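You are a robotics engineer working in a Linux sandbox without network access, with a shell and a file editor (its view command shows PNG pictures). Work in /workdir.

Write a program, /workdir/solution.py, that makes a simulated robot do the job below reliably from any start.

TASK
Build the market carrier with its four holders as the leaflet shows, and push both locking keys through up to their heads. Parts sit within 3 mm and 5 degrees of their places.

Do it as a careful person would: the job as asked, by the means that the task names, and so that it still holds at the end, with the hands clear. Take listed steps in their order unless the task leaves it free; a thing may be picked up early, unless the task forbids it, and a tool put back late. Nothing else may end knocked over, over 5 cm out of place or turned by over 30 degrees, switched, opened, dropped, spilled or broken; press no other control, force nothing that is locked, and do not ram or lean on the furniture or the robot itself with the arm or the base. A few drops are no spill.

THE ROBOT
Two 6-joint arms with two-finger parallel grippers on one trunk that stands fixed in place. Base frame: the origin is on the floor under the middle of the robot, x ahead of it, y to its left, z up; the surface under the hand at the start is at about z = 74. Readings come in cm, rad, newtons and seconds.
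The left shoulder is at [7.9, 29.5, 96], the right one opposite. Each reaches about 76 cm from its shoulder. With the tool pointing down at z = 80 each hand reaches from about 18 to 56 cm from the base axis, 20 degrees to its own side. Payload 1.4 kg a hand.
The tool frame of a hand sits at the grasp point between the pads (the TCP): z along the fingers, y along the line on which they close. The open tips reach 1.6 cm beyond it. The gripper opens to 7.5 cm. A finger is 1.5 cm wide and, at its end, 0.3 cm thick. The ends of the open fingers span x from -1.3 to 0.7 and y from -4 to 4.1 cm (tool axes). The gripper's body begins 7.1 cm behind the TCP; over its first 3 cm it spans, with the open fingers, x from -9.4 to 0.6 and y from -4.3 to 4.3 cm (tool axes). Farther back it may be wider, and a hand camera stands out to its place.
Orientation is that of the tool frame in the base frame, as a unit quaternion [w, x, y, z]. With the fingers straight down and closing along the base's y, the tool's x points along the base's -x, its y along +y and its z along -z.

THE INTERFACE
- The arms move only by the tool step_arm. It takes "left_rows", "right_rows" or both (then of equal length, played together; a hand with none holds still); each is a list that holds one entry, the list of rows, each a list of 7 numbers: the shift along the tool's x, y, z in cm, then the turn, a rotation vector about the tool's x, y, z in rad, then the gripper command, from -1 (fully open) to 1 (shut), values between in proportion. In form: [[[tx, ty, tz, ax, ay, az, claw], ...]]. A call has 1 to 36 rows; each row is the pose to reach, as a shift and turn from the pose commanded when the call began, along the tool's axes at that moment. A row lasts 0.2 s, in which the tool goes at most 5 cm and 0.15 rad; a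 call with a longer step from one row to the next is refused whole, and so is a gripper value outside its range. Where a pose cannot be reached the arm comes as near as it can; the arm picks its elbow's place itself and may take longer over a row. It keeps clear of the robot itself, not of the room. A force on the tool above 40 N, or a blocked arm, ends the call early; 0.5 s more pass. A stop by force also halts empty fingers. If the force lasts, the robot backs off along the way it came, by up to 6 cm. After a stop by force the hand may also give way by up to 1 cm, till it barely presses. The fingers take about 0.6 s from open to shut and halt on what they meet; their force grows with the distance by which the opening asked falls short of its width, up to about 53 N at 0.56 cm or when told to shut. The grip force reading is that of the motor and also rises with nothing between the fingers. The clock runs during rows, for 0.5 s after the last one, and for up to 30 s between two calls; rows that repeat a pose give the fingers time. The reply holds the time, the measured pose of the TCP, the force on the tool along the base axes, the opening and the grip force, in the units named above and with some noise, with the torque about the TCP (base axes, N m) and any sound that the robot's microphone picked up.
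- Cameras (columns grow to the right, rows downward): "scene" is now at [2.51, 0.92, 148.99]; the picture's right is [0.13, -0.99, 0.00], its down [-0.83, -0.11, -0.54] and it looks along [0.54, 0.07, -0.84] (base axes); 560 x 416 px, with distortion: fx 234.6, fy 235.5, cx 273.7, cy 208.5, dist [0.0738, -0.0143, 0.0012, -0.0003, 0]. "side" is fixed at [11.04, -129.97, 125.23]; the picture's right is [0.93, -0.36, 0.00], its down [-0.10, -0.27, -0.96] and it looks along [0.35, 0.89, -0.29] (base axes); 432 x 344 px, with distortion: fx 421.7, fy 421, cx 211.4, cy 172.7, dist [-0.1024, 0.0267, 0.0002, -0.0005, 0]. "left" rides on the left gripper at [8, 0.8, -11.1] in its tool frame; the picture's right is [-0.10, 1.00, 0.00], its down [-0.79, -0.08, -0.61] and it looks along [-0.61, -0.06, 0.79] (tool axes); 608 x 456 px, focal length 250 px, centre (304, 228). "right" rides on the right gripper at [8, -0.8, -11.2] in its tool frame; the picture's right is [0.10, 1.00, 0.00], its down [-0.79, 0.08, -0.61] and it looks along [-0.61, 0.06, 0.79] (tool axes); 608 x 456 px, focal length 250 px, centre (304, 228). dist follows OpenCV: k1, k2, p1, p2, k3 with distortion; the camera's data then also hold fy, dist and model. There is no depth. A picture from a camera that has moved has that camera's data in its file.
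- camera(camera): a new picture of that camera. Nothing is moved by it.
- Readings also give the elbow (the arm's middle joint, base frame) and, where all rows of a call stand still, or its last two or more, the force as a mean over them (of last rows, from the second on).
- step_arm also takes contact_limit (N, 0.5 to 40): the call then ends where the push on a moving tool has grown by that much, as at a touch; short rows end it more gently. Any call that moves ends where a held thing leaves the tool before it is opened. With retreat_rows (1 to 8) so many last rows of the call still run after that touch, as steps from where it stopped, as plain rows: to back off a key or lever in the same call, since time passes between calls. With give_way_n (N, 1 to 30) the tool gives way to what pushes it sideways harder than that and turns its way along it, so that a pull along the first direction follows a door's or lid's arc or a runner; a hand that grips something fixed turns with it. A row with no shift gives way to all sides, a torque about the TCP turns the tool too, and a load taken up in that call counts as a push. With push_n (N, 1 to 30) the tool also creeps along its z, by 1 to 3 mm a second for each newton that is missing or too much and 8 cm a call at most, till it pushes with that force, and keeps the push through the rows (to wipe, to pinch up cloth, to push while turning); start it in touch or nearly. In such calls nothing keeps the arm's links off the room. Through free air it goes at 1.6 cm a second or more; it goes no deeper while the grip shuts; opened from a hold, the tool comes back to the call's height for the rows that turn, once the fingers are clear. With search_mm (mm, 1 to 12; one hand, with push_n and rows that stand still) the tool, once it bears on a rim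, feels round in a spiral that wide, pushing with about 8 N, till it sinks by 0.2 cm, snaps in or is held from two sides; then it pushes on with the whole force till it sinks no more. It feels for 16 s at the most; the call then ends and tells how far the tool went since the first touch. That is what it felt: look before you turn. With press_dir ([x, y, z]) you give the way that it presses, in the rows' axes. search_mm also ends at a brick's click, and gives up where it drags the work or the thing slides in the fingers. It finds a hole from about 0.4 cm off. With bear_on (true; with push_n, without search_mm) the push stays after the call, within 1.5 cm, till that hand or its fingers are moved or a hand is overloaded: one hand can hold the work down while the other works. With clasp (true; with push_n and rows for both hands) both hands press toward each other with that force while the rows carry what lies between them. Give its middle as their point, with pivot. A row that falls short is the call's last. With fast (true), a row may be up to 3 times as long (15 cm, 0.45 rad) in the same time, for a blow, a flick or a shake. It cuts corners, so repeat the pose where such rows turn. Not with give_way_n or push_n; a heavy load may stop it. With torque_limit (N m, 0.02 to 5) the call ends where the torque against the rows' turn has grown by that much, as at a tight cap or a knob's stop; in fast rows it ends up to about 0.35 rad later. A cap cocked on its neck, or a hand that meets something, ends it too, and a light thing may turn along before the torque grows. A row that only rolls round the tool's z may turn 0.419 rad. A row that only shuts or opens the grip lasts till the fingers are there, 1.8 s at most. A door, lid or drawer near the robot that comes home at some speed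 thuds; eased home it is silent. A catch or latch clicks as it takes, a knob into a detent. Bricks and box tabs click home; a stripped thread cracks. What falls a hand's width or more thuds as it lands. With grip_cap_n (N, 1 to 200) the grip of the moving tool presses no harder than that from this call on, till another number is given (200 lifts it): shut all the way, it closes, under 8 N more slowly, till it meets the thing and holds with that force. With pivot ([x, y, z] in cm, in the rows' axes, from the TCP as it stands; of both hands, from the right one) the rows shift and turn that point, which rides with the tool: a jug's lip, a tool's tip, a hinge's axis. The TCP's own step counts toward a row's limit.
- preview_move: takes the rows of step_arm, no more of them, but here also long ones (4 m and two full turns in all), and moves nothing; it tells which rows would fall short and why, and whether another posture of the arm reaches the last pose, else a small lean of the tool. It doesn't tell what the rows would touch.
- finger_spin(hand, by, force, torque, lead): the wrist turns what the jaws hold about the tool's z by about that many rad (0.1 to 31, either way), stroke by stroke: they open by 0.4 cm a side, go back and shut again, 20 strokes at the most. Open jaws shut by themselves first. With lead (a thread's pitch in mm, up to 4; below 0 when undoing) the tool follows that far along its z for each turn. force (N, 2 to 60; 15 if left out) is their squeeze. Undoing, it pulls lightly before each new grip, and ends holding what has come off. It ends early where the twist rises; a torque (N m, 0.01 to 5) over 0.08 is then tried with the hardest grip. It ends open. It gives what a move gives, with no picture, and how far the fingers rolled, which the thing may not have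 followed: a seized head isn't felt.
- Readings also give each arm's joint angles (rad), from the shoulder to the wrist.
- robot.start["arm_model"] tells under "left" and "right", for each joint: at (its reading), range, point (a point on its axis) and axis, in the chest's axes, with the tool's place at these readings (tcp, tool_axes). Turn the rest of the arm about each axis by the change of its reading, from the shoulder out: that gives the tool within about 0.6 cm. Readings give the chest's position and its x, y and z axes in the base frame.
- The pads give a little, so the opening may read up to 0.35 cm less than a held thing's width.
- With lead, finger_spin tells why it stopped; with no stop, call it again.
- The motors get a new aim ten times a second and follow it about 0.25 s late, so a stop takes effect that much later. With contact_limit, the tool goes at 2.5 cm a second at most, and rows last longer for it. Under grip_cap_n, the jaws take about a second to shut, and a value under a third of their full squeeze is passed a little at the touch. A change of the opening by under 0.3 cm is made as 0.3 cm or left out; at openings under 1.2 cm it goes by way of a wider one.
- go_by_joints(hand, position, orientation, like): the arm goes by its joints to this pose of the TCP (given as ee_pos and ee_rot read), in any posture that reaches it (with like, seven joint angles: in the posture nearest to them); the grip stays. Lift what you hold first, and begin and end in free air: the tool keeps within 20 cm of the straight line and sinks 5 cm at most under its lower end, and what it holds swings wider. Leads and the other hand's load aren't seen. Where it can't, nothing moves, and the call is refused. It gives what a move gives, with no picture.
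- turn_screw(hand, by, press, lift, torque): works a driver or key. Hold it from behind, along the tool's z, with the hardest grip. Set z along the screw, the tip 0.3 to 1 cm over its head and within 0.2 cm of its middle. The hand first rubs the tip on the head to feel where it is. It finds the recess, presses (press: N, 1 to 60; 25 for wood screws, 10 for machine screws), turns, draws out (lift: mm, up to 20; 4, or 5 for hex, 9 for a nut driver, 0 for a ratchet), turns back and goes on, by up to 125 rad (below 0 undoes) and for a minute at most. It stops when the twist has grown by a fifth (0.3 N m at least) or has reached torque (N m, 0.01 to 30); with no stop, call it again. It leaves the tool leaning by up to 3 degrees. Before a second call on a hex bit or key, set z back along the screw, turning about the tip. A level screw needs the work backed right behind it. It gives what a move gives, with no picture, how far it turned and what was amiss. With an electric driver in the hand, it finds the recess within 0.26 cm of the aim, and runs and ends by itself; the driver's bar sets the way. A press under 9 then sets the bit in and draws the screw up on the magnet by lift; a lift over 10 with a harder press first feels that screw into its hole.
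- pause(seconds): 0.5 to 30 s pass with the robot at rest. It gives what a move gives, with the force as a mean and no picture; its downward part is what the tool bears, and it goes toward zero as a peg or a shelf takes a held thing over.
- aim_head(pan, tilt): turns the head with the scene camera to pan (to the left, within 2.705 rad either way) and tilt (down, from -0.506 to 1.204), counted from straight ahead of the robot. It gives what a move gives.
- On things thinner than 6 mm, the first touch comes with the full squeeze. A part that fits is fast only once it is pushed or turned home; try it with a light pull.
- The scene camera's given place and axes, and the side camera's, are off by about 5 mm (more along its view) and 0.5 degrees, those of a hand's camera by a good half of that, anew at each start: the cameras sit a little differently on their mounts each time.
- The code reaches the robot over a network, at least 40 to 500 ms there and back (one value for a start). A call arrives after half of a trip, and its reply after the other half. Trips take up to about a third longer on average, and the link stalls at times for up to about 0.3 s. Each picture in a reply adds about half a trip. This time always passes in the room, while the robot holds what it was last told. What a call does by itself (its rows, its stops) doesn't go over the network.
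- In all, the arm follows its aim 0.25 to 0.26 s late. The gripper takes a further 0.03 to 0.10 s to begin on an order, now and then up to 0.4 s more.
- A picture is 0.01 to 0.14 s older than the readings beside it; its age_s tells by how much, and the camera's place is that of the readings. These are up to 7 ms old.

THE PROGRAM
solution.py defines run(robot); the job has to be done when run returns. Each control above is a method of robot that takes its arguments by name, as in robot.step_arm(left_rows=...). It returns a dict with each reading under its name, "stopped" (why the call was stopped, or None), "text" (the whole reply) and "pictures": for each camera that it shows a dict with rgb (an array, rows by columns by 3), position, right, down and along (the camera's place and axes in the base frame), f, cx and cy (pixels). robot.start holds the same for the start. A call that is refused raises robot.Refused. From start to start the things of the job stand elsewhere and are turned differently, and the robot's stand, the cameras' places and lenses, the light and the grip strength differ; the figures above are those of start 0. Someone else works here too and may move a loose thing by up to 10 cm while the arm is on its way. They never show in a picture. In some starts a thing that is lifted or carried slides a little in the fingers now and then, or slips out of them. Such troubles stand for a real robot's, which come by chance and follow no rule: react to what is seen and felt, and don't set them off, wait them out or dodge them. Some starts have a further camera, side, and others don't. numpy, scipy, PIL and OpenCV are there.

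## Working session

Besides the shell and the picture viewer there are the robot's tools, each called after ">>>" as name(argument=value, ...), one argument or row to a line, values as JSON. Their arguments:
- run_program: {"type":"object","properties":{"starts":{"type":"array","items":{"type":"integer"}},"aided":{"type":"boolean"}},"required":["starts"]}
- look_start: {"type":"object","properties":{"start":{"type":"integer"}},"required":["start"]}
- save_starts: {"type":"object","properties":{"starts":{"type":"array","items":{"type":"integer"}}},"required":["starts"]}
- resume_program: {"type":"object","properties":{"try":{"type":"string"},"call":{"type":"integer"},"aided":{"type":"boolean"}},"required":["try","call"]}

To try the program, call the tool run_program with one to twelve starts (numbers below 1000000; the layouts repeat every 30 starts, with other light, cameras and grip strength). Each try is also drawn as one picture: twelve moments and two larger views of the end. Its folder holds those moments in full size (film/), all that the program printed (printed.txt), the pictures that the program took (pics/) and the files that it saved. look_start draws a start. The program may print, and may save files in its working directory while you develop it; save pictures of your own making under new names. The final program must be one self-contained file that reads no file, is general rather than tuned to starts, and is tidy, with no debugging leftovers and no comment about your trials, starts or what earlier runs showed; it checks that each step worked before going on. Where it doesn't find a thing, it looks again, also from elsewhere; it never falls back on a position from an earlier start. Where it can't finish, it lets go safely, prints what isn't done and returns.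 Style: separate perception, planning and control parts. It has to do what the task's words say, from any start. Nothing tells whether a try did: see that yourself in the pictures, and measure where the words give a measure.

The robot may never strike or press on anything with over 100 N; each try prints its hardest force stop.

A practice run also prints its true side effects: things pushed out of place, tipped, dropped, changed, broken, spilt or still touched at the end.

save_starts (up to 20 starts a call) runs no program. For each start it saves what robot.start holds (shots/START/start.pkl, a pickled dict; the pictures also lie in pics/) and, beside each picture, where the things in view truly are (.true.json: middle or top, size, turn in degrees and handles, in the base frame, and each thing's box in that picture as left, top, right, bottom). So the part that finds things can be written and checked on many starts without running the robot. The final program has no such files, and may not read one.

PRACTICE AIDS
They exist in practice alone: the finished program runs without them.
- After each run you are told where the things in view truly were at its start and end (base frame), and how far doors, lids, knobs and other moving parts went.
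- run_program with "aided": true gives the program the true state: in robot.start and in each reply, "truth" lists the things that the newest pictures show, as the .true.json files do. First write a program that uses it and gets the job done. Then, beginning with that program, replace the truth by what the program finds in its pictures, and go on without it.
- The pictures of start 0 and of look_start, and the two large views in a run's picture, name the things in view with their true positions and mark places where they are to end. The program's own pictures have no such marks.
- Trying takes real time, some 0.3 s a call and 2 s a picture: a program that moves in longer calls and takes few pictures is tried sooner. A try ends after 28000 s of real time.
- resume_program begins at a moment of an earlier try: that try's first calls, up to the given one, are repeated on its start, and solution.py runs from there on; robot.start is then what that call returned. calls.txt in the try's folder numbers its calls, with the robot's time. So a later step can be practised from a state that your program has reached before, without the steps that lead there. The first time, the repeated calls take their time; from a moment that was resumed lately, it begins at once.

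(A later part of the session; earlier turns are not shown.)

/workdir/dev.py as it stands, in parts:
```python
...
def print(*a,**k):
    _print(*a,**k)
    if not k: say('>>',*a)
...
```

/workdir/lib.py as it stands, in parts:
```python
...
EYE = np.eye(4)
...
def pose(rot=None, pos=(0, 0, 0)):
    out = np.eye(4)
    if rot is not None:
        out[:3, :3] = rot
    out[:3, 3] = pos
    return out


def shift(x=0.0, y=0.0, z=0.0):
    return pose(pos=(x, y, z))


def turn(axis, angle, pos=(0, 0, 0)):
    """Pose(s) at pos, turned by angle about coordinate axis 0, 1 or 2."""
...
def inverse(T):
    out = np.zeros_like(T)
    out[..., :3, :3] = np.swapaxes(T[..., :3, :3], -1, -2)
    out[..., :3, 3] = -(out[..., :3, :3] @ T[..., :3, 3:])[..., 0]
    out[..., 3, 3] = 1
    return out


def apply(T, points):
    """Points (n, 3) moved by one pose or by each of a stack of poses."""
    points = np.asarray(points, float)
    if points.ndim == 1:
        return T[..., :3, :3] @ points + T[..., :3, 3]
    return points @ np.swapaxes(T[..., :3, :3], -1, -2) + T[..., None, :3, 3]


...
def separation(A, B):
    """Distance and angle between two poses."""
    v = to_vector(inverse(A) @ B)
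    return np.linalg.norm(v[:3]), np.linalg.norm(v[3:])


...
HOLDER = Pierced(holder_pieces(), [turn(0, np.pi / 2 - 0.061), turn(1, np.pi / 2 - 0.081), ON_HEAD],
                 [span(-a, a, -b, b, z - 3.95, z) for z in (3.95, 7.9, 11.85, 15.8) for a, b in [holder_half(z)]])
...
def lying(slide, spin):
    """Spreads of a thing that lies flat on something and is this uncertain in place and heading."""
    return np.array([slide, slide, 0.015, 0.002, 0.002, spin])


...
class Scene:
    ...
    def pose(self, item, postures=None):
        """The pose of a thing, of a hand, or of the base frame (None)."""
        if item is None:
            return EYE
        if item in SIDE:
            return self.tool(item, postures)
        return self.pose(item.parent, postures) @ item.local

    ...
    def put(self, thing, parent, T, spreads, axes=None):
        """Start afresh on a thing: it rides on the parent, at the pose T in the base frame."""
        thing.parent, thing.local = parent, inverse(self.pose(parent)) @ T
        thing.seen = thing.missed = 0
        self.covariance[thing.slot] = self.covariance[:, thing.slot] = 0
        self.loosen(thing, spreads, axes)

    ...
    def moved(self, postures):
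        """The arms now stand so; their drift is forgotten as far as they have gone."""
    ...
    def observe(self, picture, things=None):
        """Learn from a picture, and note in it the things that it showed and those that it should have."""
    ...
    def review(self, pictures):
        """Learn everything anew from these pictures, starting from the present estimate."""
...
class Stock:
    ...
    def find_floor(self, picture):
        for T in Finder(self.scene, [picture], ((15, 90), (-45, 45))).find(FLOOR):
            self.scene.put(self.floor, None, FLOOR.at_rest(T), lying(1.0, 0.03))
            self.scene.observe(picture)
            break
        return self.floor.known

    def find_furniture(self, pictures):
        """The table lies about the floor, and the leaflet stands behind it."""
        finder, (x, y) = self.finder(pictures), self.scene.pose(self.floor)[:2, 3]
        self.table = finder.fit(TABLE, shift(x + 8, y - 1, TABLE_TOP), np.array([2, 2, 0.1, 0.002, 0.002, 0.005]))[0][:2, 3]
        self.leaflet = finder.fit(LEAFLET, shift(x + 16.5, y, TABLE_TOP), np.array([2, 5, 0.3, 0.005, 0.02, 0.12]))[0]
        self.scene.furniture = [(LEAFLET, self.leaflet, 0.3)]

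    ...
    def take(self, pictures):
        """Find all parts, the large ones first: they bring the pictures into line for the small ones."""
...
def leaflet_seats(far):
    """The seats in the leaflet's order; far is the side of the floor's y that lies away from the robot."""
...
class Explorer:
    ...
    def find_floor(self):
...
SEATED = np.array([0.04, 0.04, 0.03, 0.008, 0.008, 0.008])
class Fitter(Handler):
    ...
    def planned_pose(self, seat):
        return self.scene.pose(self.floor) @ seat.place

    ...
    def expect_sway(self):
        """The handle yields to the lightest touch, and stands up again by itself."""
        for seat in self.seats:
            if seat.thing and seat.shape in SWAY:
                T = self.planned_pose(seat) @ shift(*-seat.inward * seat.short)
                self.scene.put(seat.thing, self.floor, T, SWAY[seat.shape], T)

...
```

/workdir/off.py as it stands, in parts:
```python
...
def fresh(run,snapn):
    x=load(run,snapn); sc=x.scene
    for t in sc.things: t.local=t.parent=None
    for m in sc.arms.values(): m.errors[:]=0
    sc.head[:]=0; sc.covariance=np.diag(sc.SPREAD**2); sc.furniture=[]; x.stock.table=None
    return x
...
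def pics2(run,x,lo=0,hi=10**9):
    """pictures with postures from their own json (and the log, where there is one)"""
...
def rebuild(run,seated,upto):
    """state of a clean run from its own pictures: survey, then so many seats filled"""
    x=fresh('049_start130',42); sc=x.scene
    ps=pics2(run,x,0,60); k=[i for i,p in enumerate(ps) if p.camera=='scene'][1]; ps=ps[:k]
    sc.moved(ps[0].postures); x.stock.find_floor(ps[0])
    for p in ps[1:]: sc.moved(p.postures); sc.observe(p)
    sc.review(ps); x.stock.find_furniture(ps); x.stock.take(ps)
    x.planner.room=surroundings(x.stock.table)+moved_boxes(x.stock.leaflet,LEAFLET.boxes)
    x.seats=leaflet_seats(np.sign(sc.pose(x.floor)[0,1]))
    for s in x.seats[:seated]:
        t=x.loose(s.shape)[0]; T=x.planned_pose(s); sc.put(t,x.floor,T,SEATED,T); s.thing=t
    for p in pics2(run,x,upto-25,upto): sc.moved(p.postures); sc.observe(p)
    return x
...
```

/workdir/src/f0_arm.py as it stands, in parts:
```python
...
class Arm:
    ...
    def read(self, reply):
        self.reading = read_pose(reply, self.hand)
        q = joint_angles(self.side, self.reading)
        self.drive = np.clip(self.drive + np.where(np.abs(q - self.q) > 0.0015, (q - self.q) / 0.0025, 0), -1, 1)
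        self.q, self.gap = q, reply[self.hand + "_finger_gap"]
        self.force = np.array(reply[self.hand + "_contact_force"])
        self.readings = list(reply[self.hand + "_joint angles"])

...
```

View /workdir/top055.jpg

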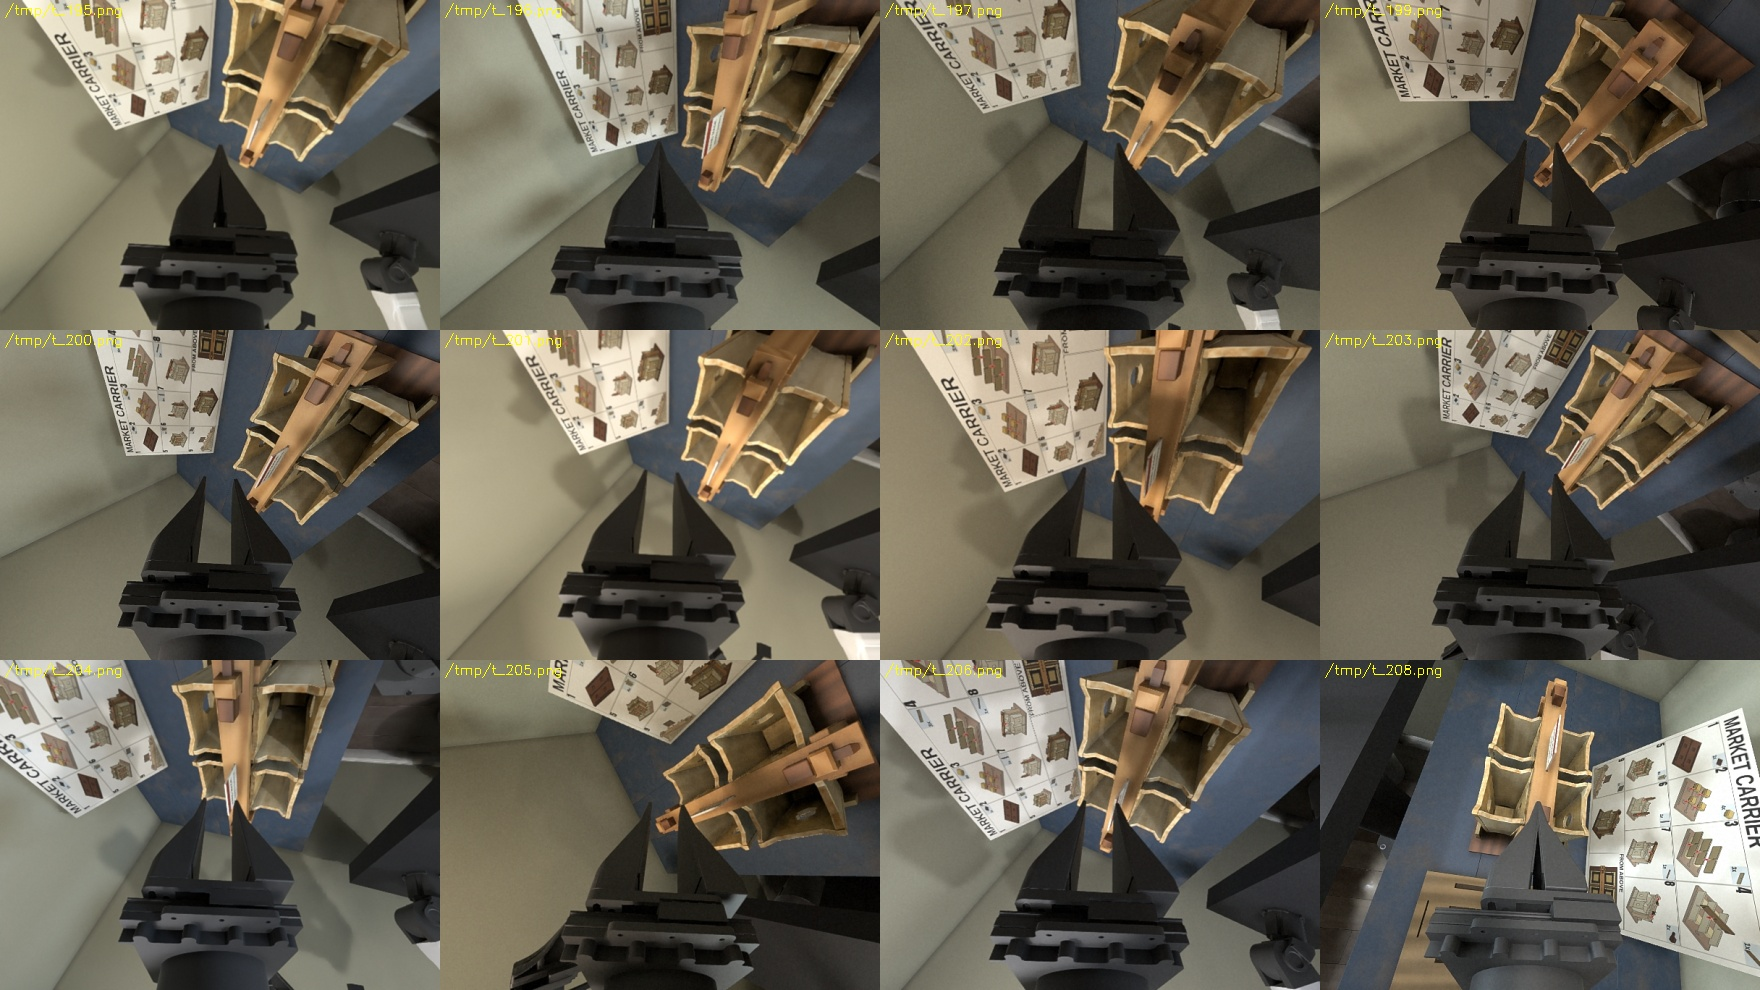

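View /workdir/tab055.jpg

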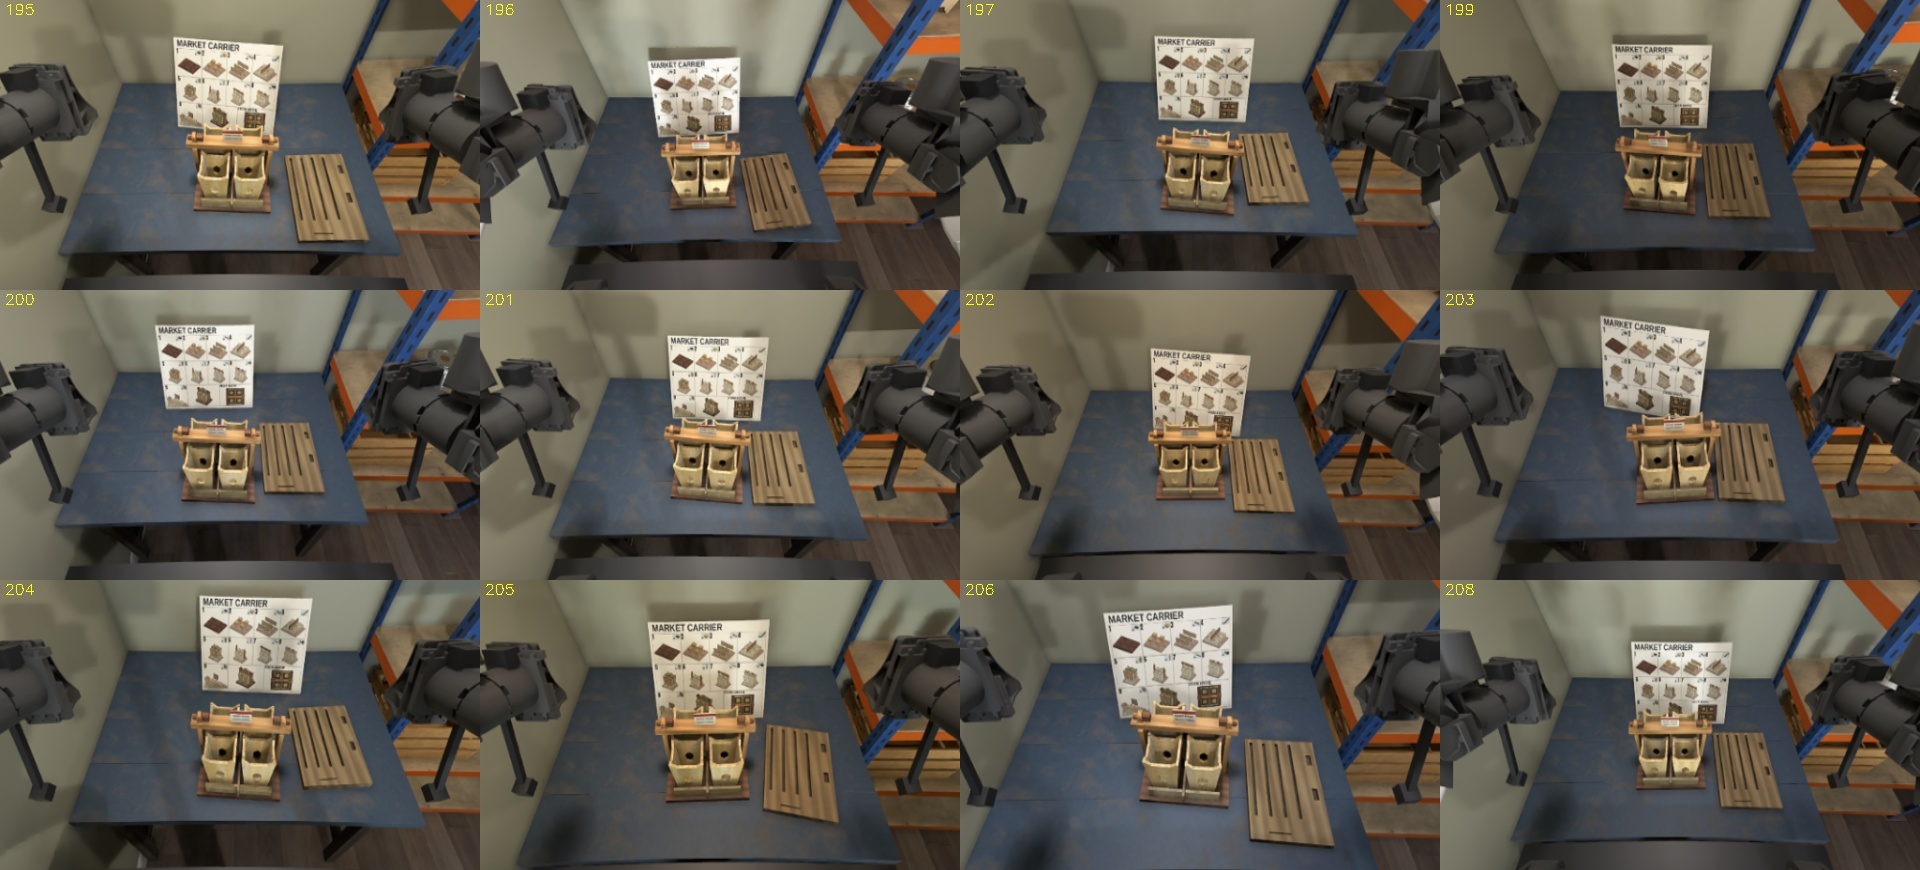

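```bash
cd /workdir && head -5 runs/055_start196/calls.txt | cut -c1-200; awk '{$1="";$2="";$3="";print}' runs/055_start*/calls.txt | sed 's/[0-9.]\+//g' | sort | uniq -c | sort -rn | head -12; grep -n "was stopped" -B12 -A3 src/f0_arm.py | cut -c1-170
cat > m055.py <<'EOF'
import sys
from off import *
for s in sys.argv[1:]:
    run='055_start'+s
    n=int(open('runs/%s/calls.txt'%run).read().split('\n')[-2].split()[0])
    x=fresh('049_start130',42); sc=x.scene
    ps=pics2(run,x,0,60); k=[i for i,p in enumerate(ps) if p.camera=='scene'][1]; ps=ps[:k]
    sc.moved(ps[0].postures); x.stock.find_floor(ps[0])
    for p in ps[1:]: sc.moved(p.postures); sc.observe(p)
    sc.review(ps); x.stock.find_furniture(ps); x.stock.take(ps)
    import io,contextlib
    with contextlib.redirect_stdout(io.StringIO()): import chk055
    f=np.array(chk055.D[int(s)].split(';')[0].split()[1:],float)
    T0=sc.pose(x.floor); best=min((shift(f[0],f[1],T0[2,3])@turn(2,np.radians(f[3])+k*np.pi/2) for k in range(4)),key=lambda T:separation(T,T0)[1])
    sc.put(x.floor,None,best,lying(0.5,0.02))
    x.seats=leaflet_seats(np.sign(sc.pose(x.floor)[0,1]))
    used=[]
    for st in x.seats:
        t=[t for t in sc.things if t.shape is st.shape and t not in used][0]; used.append(t); T=x.planned_pose(st); sc.put(t,x.floor,T,SEATED,T); st.thing=t
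    last=pics2(run,x,n-110,n)
    for p in last[-5:]: sc.moved(p.postures); sc.observe(p)
    for st in x.seats:
        if st.shape is HOLDER: T=x.planned_pose(st); sc.put(st.thing,x.floor,T,np.array(SEATED)*3,T)
    x.expect_sway()
    for p in last: sc.moved(p.postures); sc.observe(p)
    out=[]
    for st in x.seats:
        if st.shape is HOLDER:
            o=inverse(x.planned_pose(st))@sc.pose(st.thing); out.append('%s %.1fmm %.1fdeg'%(np.sign(x.planned_pose(st)[:2,3]-sc.pose(x.floor)[:2,3]).astype(int),10*np.linalg.norm(apply(o,st.shape.middle)-st.shape.middle),np.degrees(separation(EYE,o)[1])))
    print(s,len(last),' | '.join(out),flush=True)
EOF
nproc; echo 195 196 197 199 200 201 202 203 204 205 206 208 | tr ' ' '\n' > /tmp/ss; timeout 550 python3 m055.py $(cat /tmp/ss) 2>&1 | tail -20
```

```text
1 2.5 s step_arm
2 5.0 s step_arm
3 8.4 s step_arm
4 12.5 s step_arm
5 13.5 s go_by_joints
   6375    step_arm
   5243    camera
     42    go_by_joints
     12    aim_head
      2    pause
97-        claw = np.clip(1 - 2 * self.opening / FULL_GAP, -1, 1)
98-        for first in range(1, len(poses), 36):
99-            batch = np.array(poses[first:first + 36])
100-            rows = np.c_[to_vector(inverse(self.aim) @ batch), np.full(len(batch), claw)]
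101-            try:
102-                reply = self.rig.robot.step_arm(**{self.hand + "_rows": [rows.tolist()]}, **options)
103-            except self.rig.robot.Refused as refusal:
104-                raise Trouble(f"a move of the {self.hand} arm was refused: {refusal}") from refusal
105-            self.aim = batch[-1]
106-            self.rig.note(reply)
107-            if reply["stopped"] or any("out of reach" in key for key in reply):
108-                self.aim, self.way, self.was_stopped = self.reading, np.zeros(6), True
109:                raise Trouble(f"the {self.hand} arm " + ("was stopped" if reply["stopped"] else "fell short"))
110-
111-    def commands(self, postures):
112-        """Commands that take the joints through these motor angles, and the way that each goes last."""
2
195 47 [ 1 -1] 1.9mm 0.3deg | [1 1] 4.9mm 2.6deg | [-1 -1] 1.5mm 0.4deg | [-1  1] 1.4mm 1.1deg
196 47 [ 1 -1] 1.0mm 0.2deg | [1 1] 1.3mm 0.6deg | [-1 -1] 1.4mm 0.4deg | [-1  1] 1.2mm 0.9deg
197 45 [ 1 -1] 1.1mm 0.4deg | [1 1] 0.8mm 0.3deg | [-1 -1] 1.2mm 0.3deg | [-1  1] 1.2mm 0.3deg
199 45 [ 1 -1] 1.5mm 1.2deg | [1 1] 1.4mm 0.3deg | [-1 -1] 1.6mm 0.5deg | [-1  1] 1.6mm 0.4deg
200 47 [ 1 -1] 1.9mm 0.6deg | [1 1] 1.1mm 0.4deg | [-1 -1] 1.3mm 0.2deg | [-1  1] 1.2mm 0.7deg
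201 47 [ 1 -1] 1.2mm 0.7deg | [1 1] 1.4mm 0.6deg | [-1 -1] 1.5mm 0.2deg | [-1  1] 1.4mm 0.4deg
202 47 [ 1 -1] 0.9mm 0.5deg | [1 1] 1.1mm 0.4deg | [-1 -1] 1.5mm 0.4deg | [-1  1] 1.7mm 0.5deg
203 43 [ 1 -1] 1.3mm 0.3deg | [1 1] 1.4mm 0.4deg | [-1 -1] 1.4mm 0.4deg | [-1  1] 0.8mm 0.5deg
204 47 [ 1 -1] 1.1mm 0.8deg | [1 1] 1.5mm 0.8deg | [-1 -1] 1.3mm 0.3deg | [-1  1] 1.2mm 0.8deg
205 47 [ 1 -1] 1.1mm 0.4deg | [1 1] 0.8mm 0.5deg | [-1 -1] 1.4mm 0.8deg | [-1  1] 1.2mm 0.6deg
206 47 [ 1 -1] 1.4mm 0.2deg | [1 1] 0.8mm 0.5deg | [-1 -1] 0.9mm 0.4deg | [-1  1] 1.1mm 1.2deg
208 47 [ 1 -1] 1.9mm 0.2deg | [1 1] 2.1mm 0.3deg | [-1 -1] 4.4mm 1.8deg | [-1  1] 1.5mm 0.4deg
```

```bash
cd /workdir && grep -n "^SEATED" src/*.py && sed -e "s/^    out=\[\]/    out=[]; st=[q for q in x.seats if q.shape is HOLDER and (x.planned_pose(q)[:2,3]<sc.pose(x.floor)[:2,3]).all()][0]\n    print('free',to_vector(inverse(x.planned_pose(st))@sc.pose(st.thing)))\n    for scale in (1,3):\n        T=x.planned_pose(st); sc.put(st.thing,x.floor,T,np.array(SEATED)*scale,T)\n        for p in last[::-1]:\n            sc.moved(p.postures); sc.observe(p)\n        o=inverse(x.planned_pose(st))@sc.pose(st.thing); print(scale,to_vector(o).round(3),10*np.linalg.norm(apply(o,st.shape.middle)-st.shape.middle),sum(st.thing in p.fits for p in last))\n    ims=[]\n    for p in last[-4:]:\n        sc.moved(p.postures); sc.observe(p); ims.append(overlay(sc,p,1.5))\n    cv2.imwrite('h208.jpg',np.vstack([np.hstack(ims[:2]),np.hstack(ims[2:])]))/" m055.py > m055b.py && python3 m055b.py 208
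```

```text
src/g2_fitting.py:5:SEATED = np.array([0.04, 0.04, 0.03, 0.008, 0.008, 0.008])
free [-0.   -0.24  0.01  0.02  0.01 -0.02]
1 [ 0.1   0.04  0.04 -0.    0.   -0.  ] 1.370934953933163 37
3 [ 0.14  0.02  0.03  0.    0.   -0.  ] 1.5008316909846031 36
208 47 [ 1 -1] 1.8mm 0.2deg | [1 1] 1.7mm 0.4deg | [-1 -1] 1.5mm 0.1deg | [-1  1] 1.3mm 0.4deg
```

View /workdir/h208.jpg

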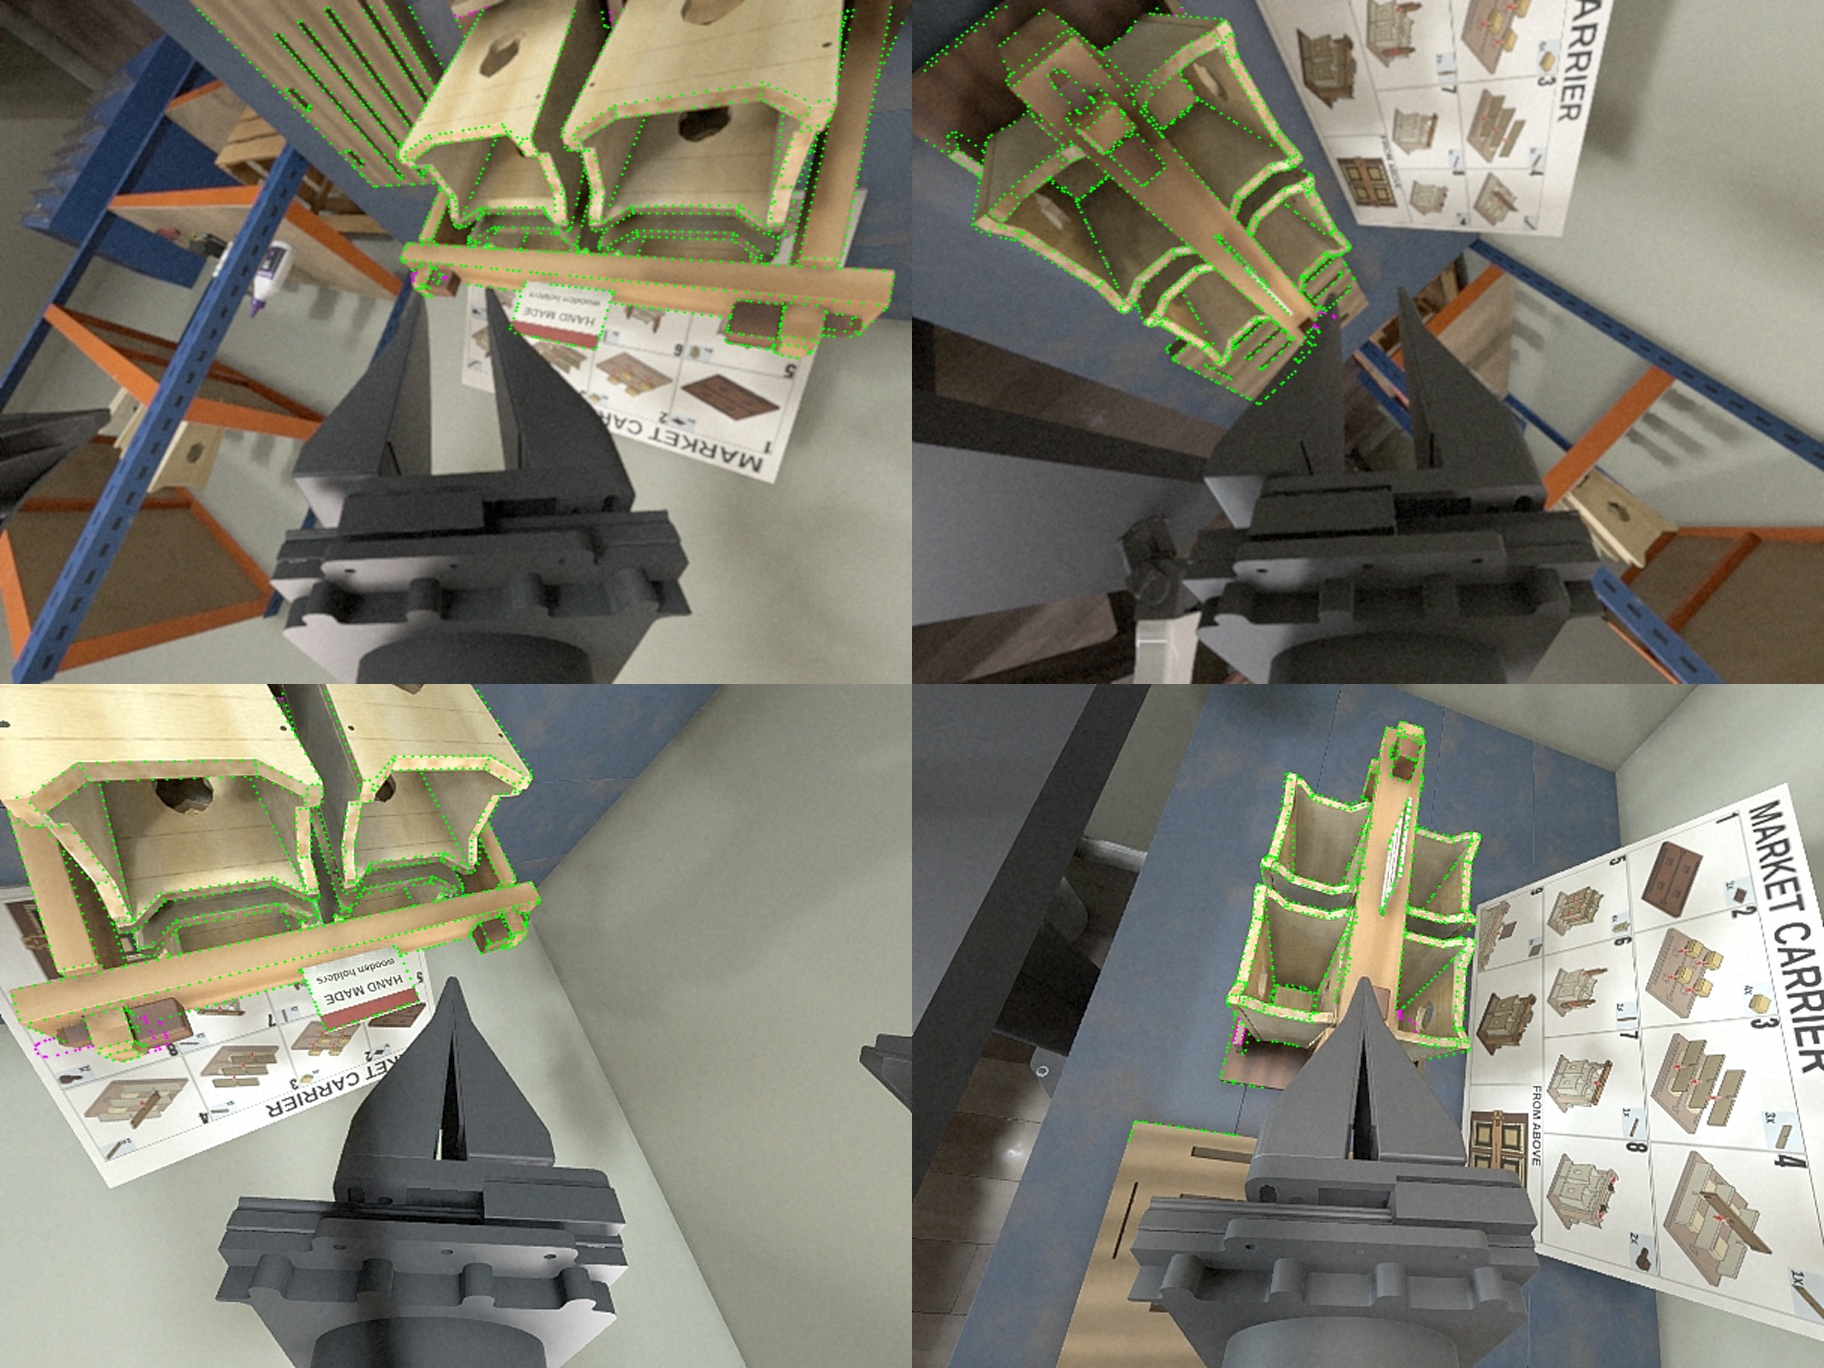

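```bash
cd /workdir && cat > sheet.py <<'EOF'
import sys,glob,os,cv2,numpy as np
run,out,N=sys.argv[1],sys.argv[2],int(sys.argv[3]); lo,hi=(int(sys.argv[4]),int(sys.argv[5])) if len(sys.argv)>4 else (40,9999)
fs=[f for f in sorted(glob.glob('runs/%s/pics/*_scene.png'%run),key=lambda f:int(os.path.basename(f).split('_')[0])) if lo<=int(os.path.basename(f).split('_')[0])<=hi]
print(len(fs)); ims=[]
for i in sorted(set(np.linspace(0,len(fs)-1,N).astype(int))):
    im=cv2.imread(fs[i]); h,w=im.shape[:2]; im=cv2.resize(im[int(.22*h):int(.78*h),int(.15*w):int(.85*w)],(320,190)); im=np.uint8(255*(im/255)**.8); cv2.putText(im,os.path.basename(fs[i])[:-10],(4,14),0,.5,(0,255,255),1); ims.append(im)
while len(ims)%6: ims.append(ims[0]*0)
cv2.imwrite(out,np.vstack([np.hstack(ims[i:i+6]) for i in range(0,len(ims),6)]))
EOF
python3 sheet.py 055_start196 s196.jpg 42; python3 sheet.py 055_start201 s201.jpg 36 600 1000;  python3 sheet.py 055_start197 s197.jpg 42
```

```text
147
39
141
```

View /workdir/s196.jpg

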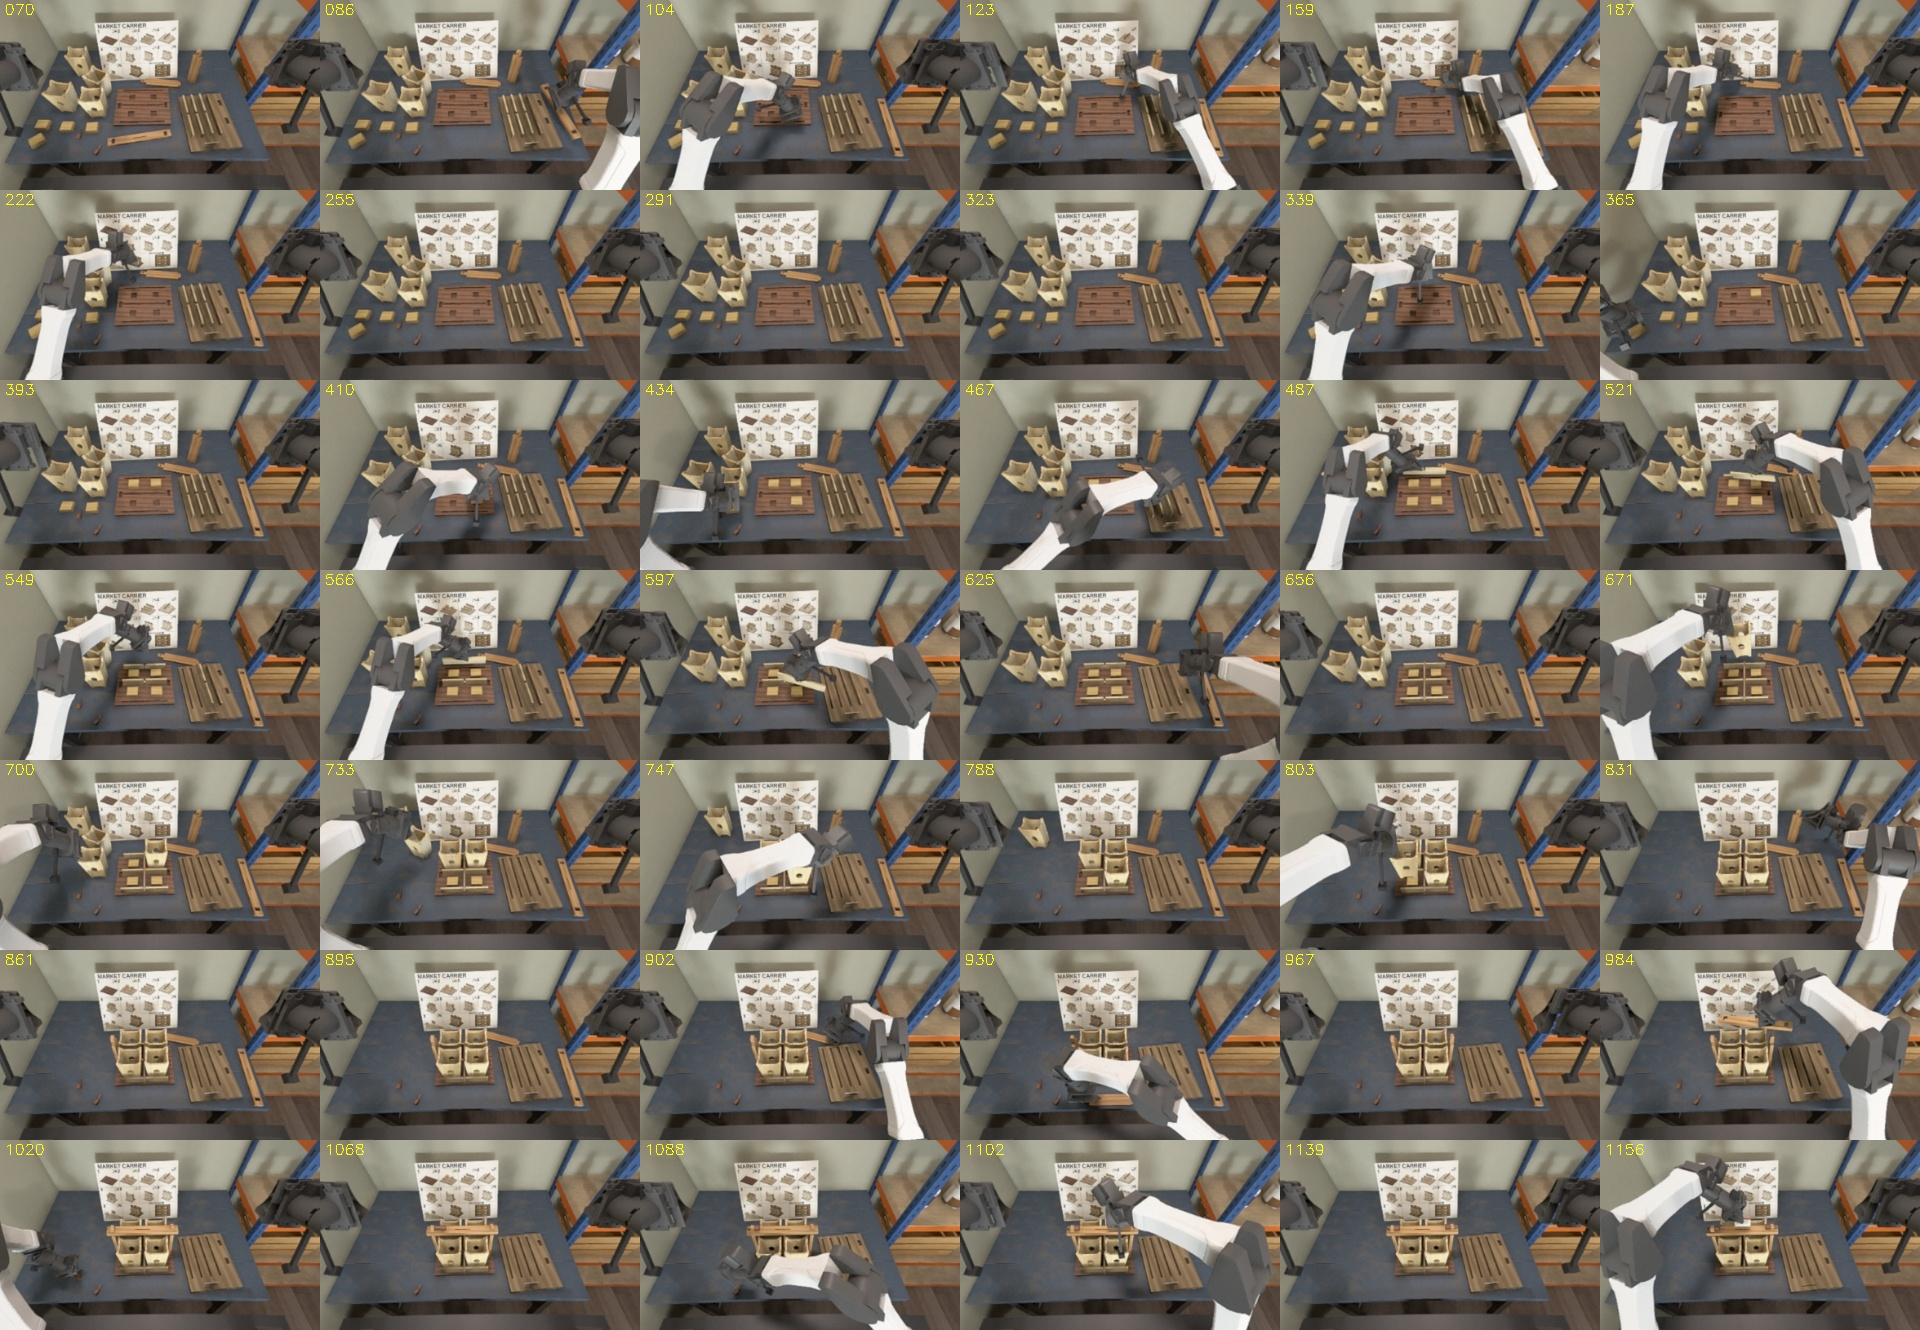

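View /workdir/s201.jpg

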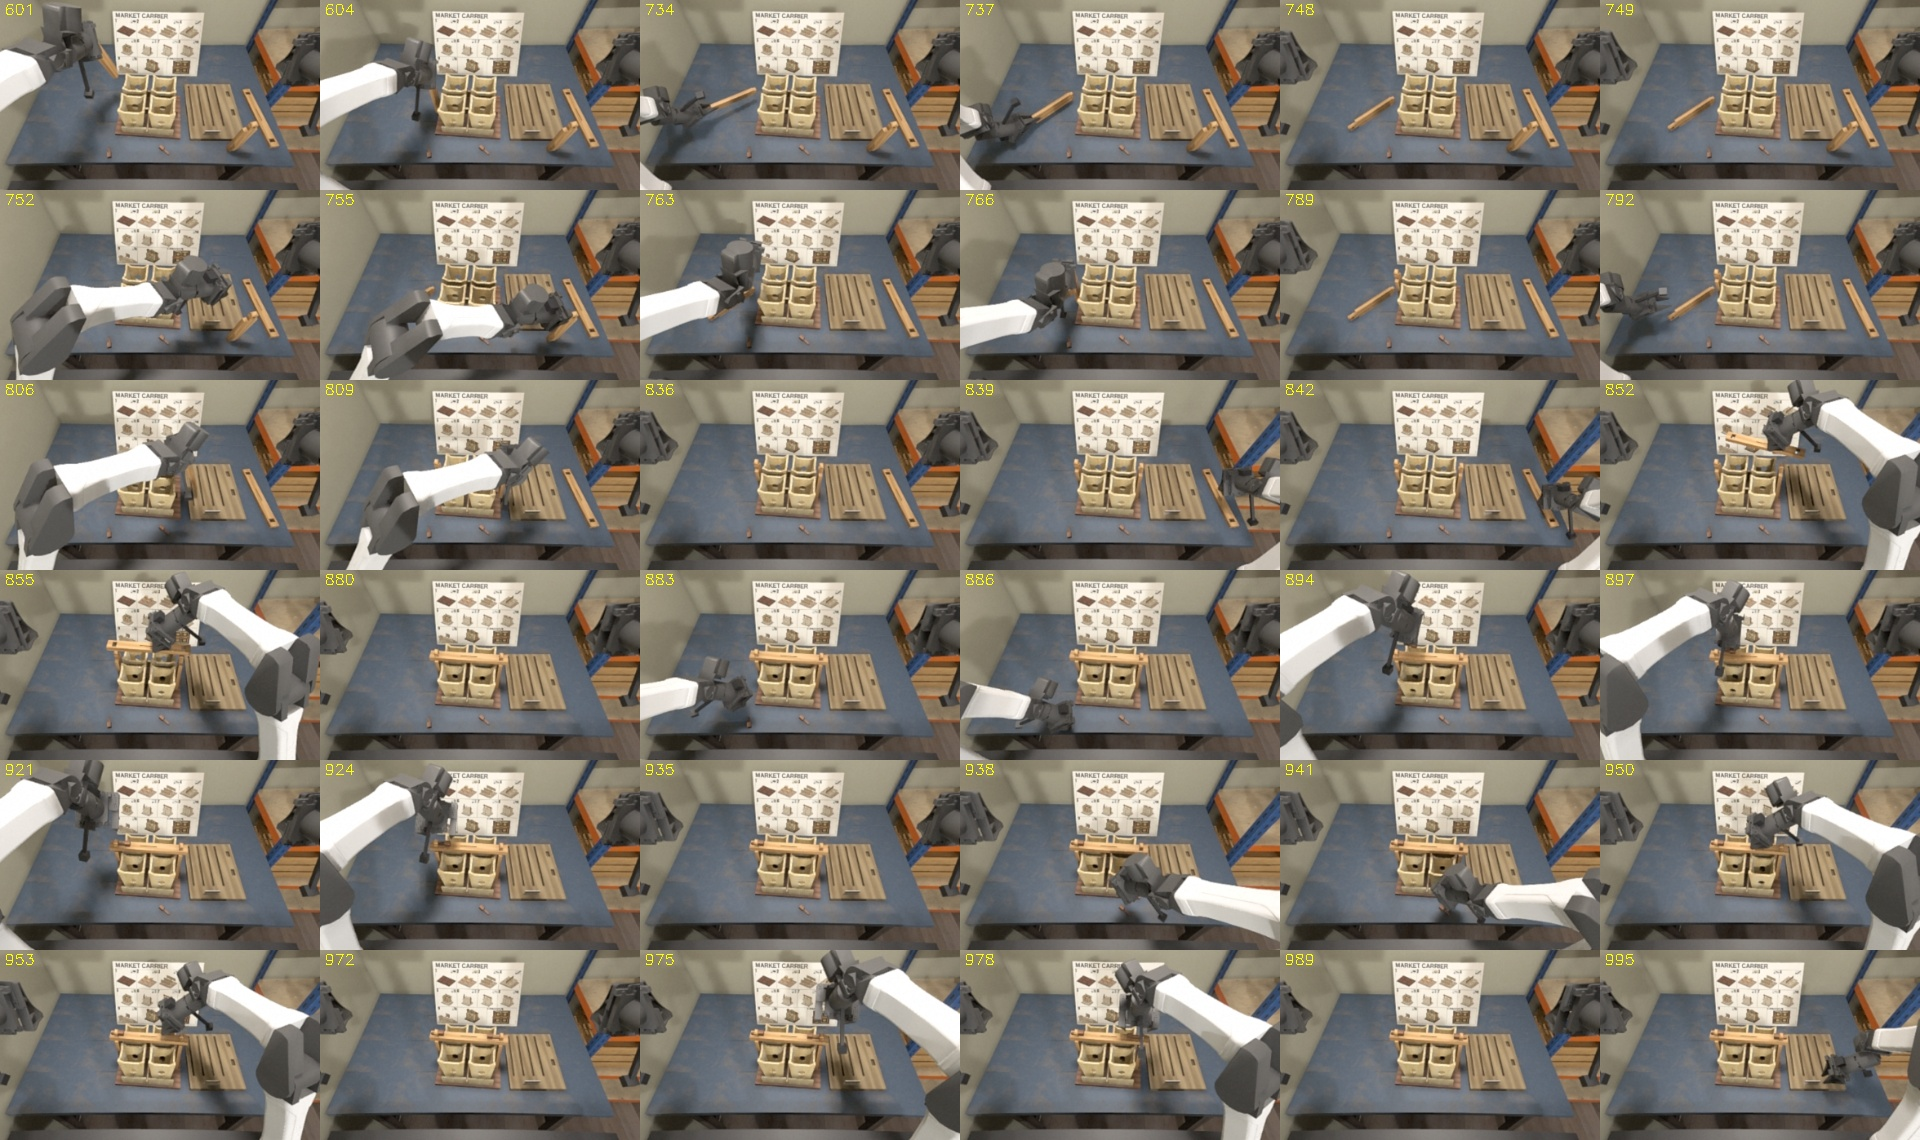

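View /workdir/s197.jpg

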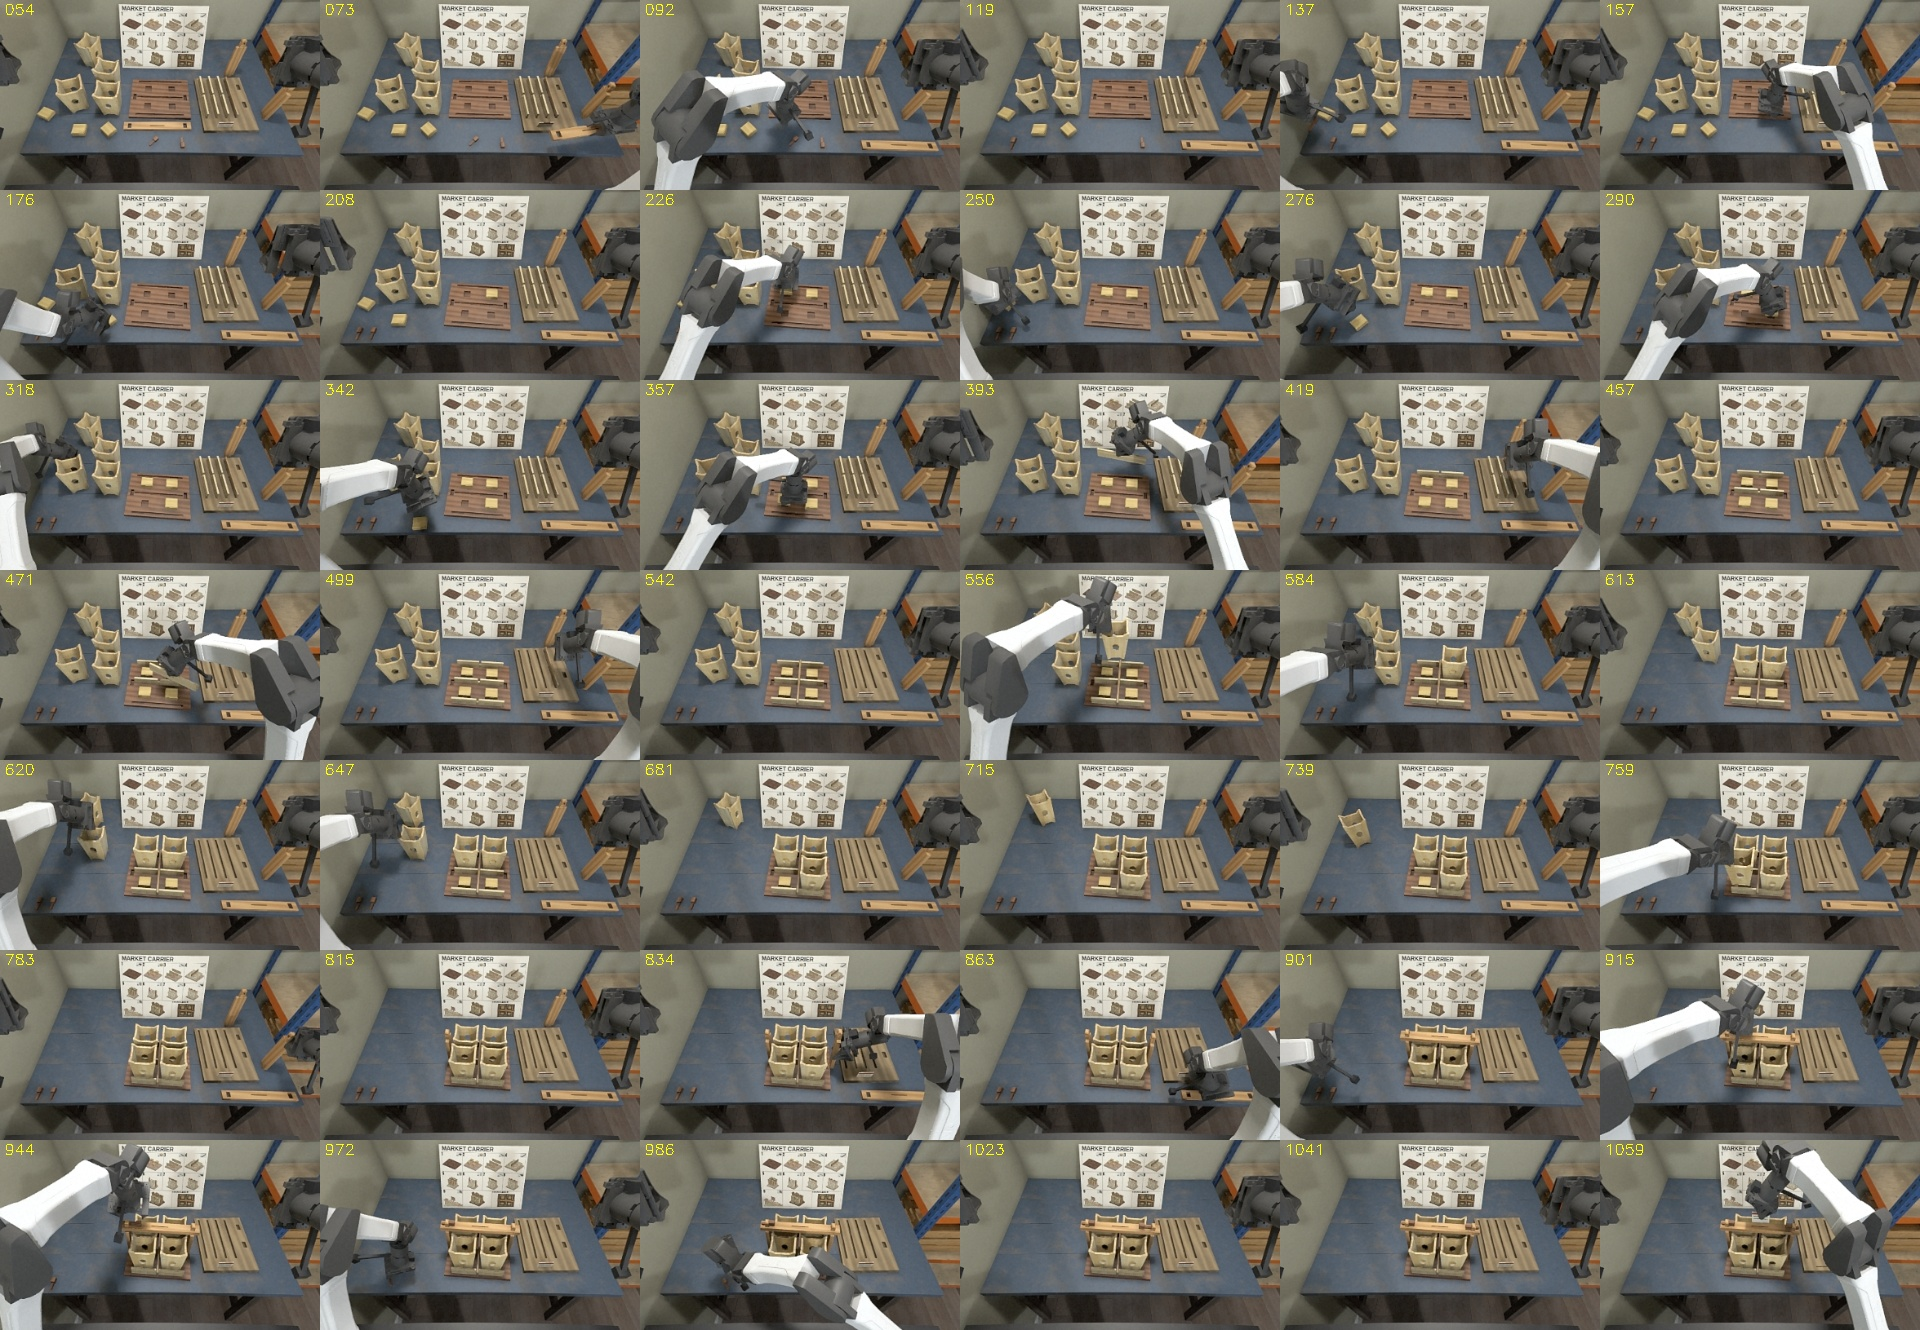

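```bash
cd /workdir && python3 sheet.py 055_start196 s196.jpg 24 1015 1140; python3 sheet.py 055_start206 s206.jpg 48; python3 - <<'EOF'
import glob,os
# two head pictures in a row mark a recovery
for s in (196,197,199,201,204,206,208):
    n=sorted(int(os.path.basename(f).split('_')[0]) for f in glob.glob('/workdir/runs/055_start%d/pics/*_scene.png'%s))
    print(s,[a for a,b in zip(n,n[1:]) if b-a==1])
EOF
```

```text
16
118
196 [545, 895]
197 [619, 640]
199 [621]
201 [748]
204 [330]
206 [680]
208 [60, 84, 316]
```

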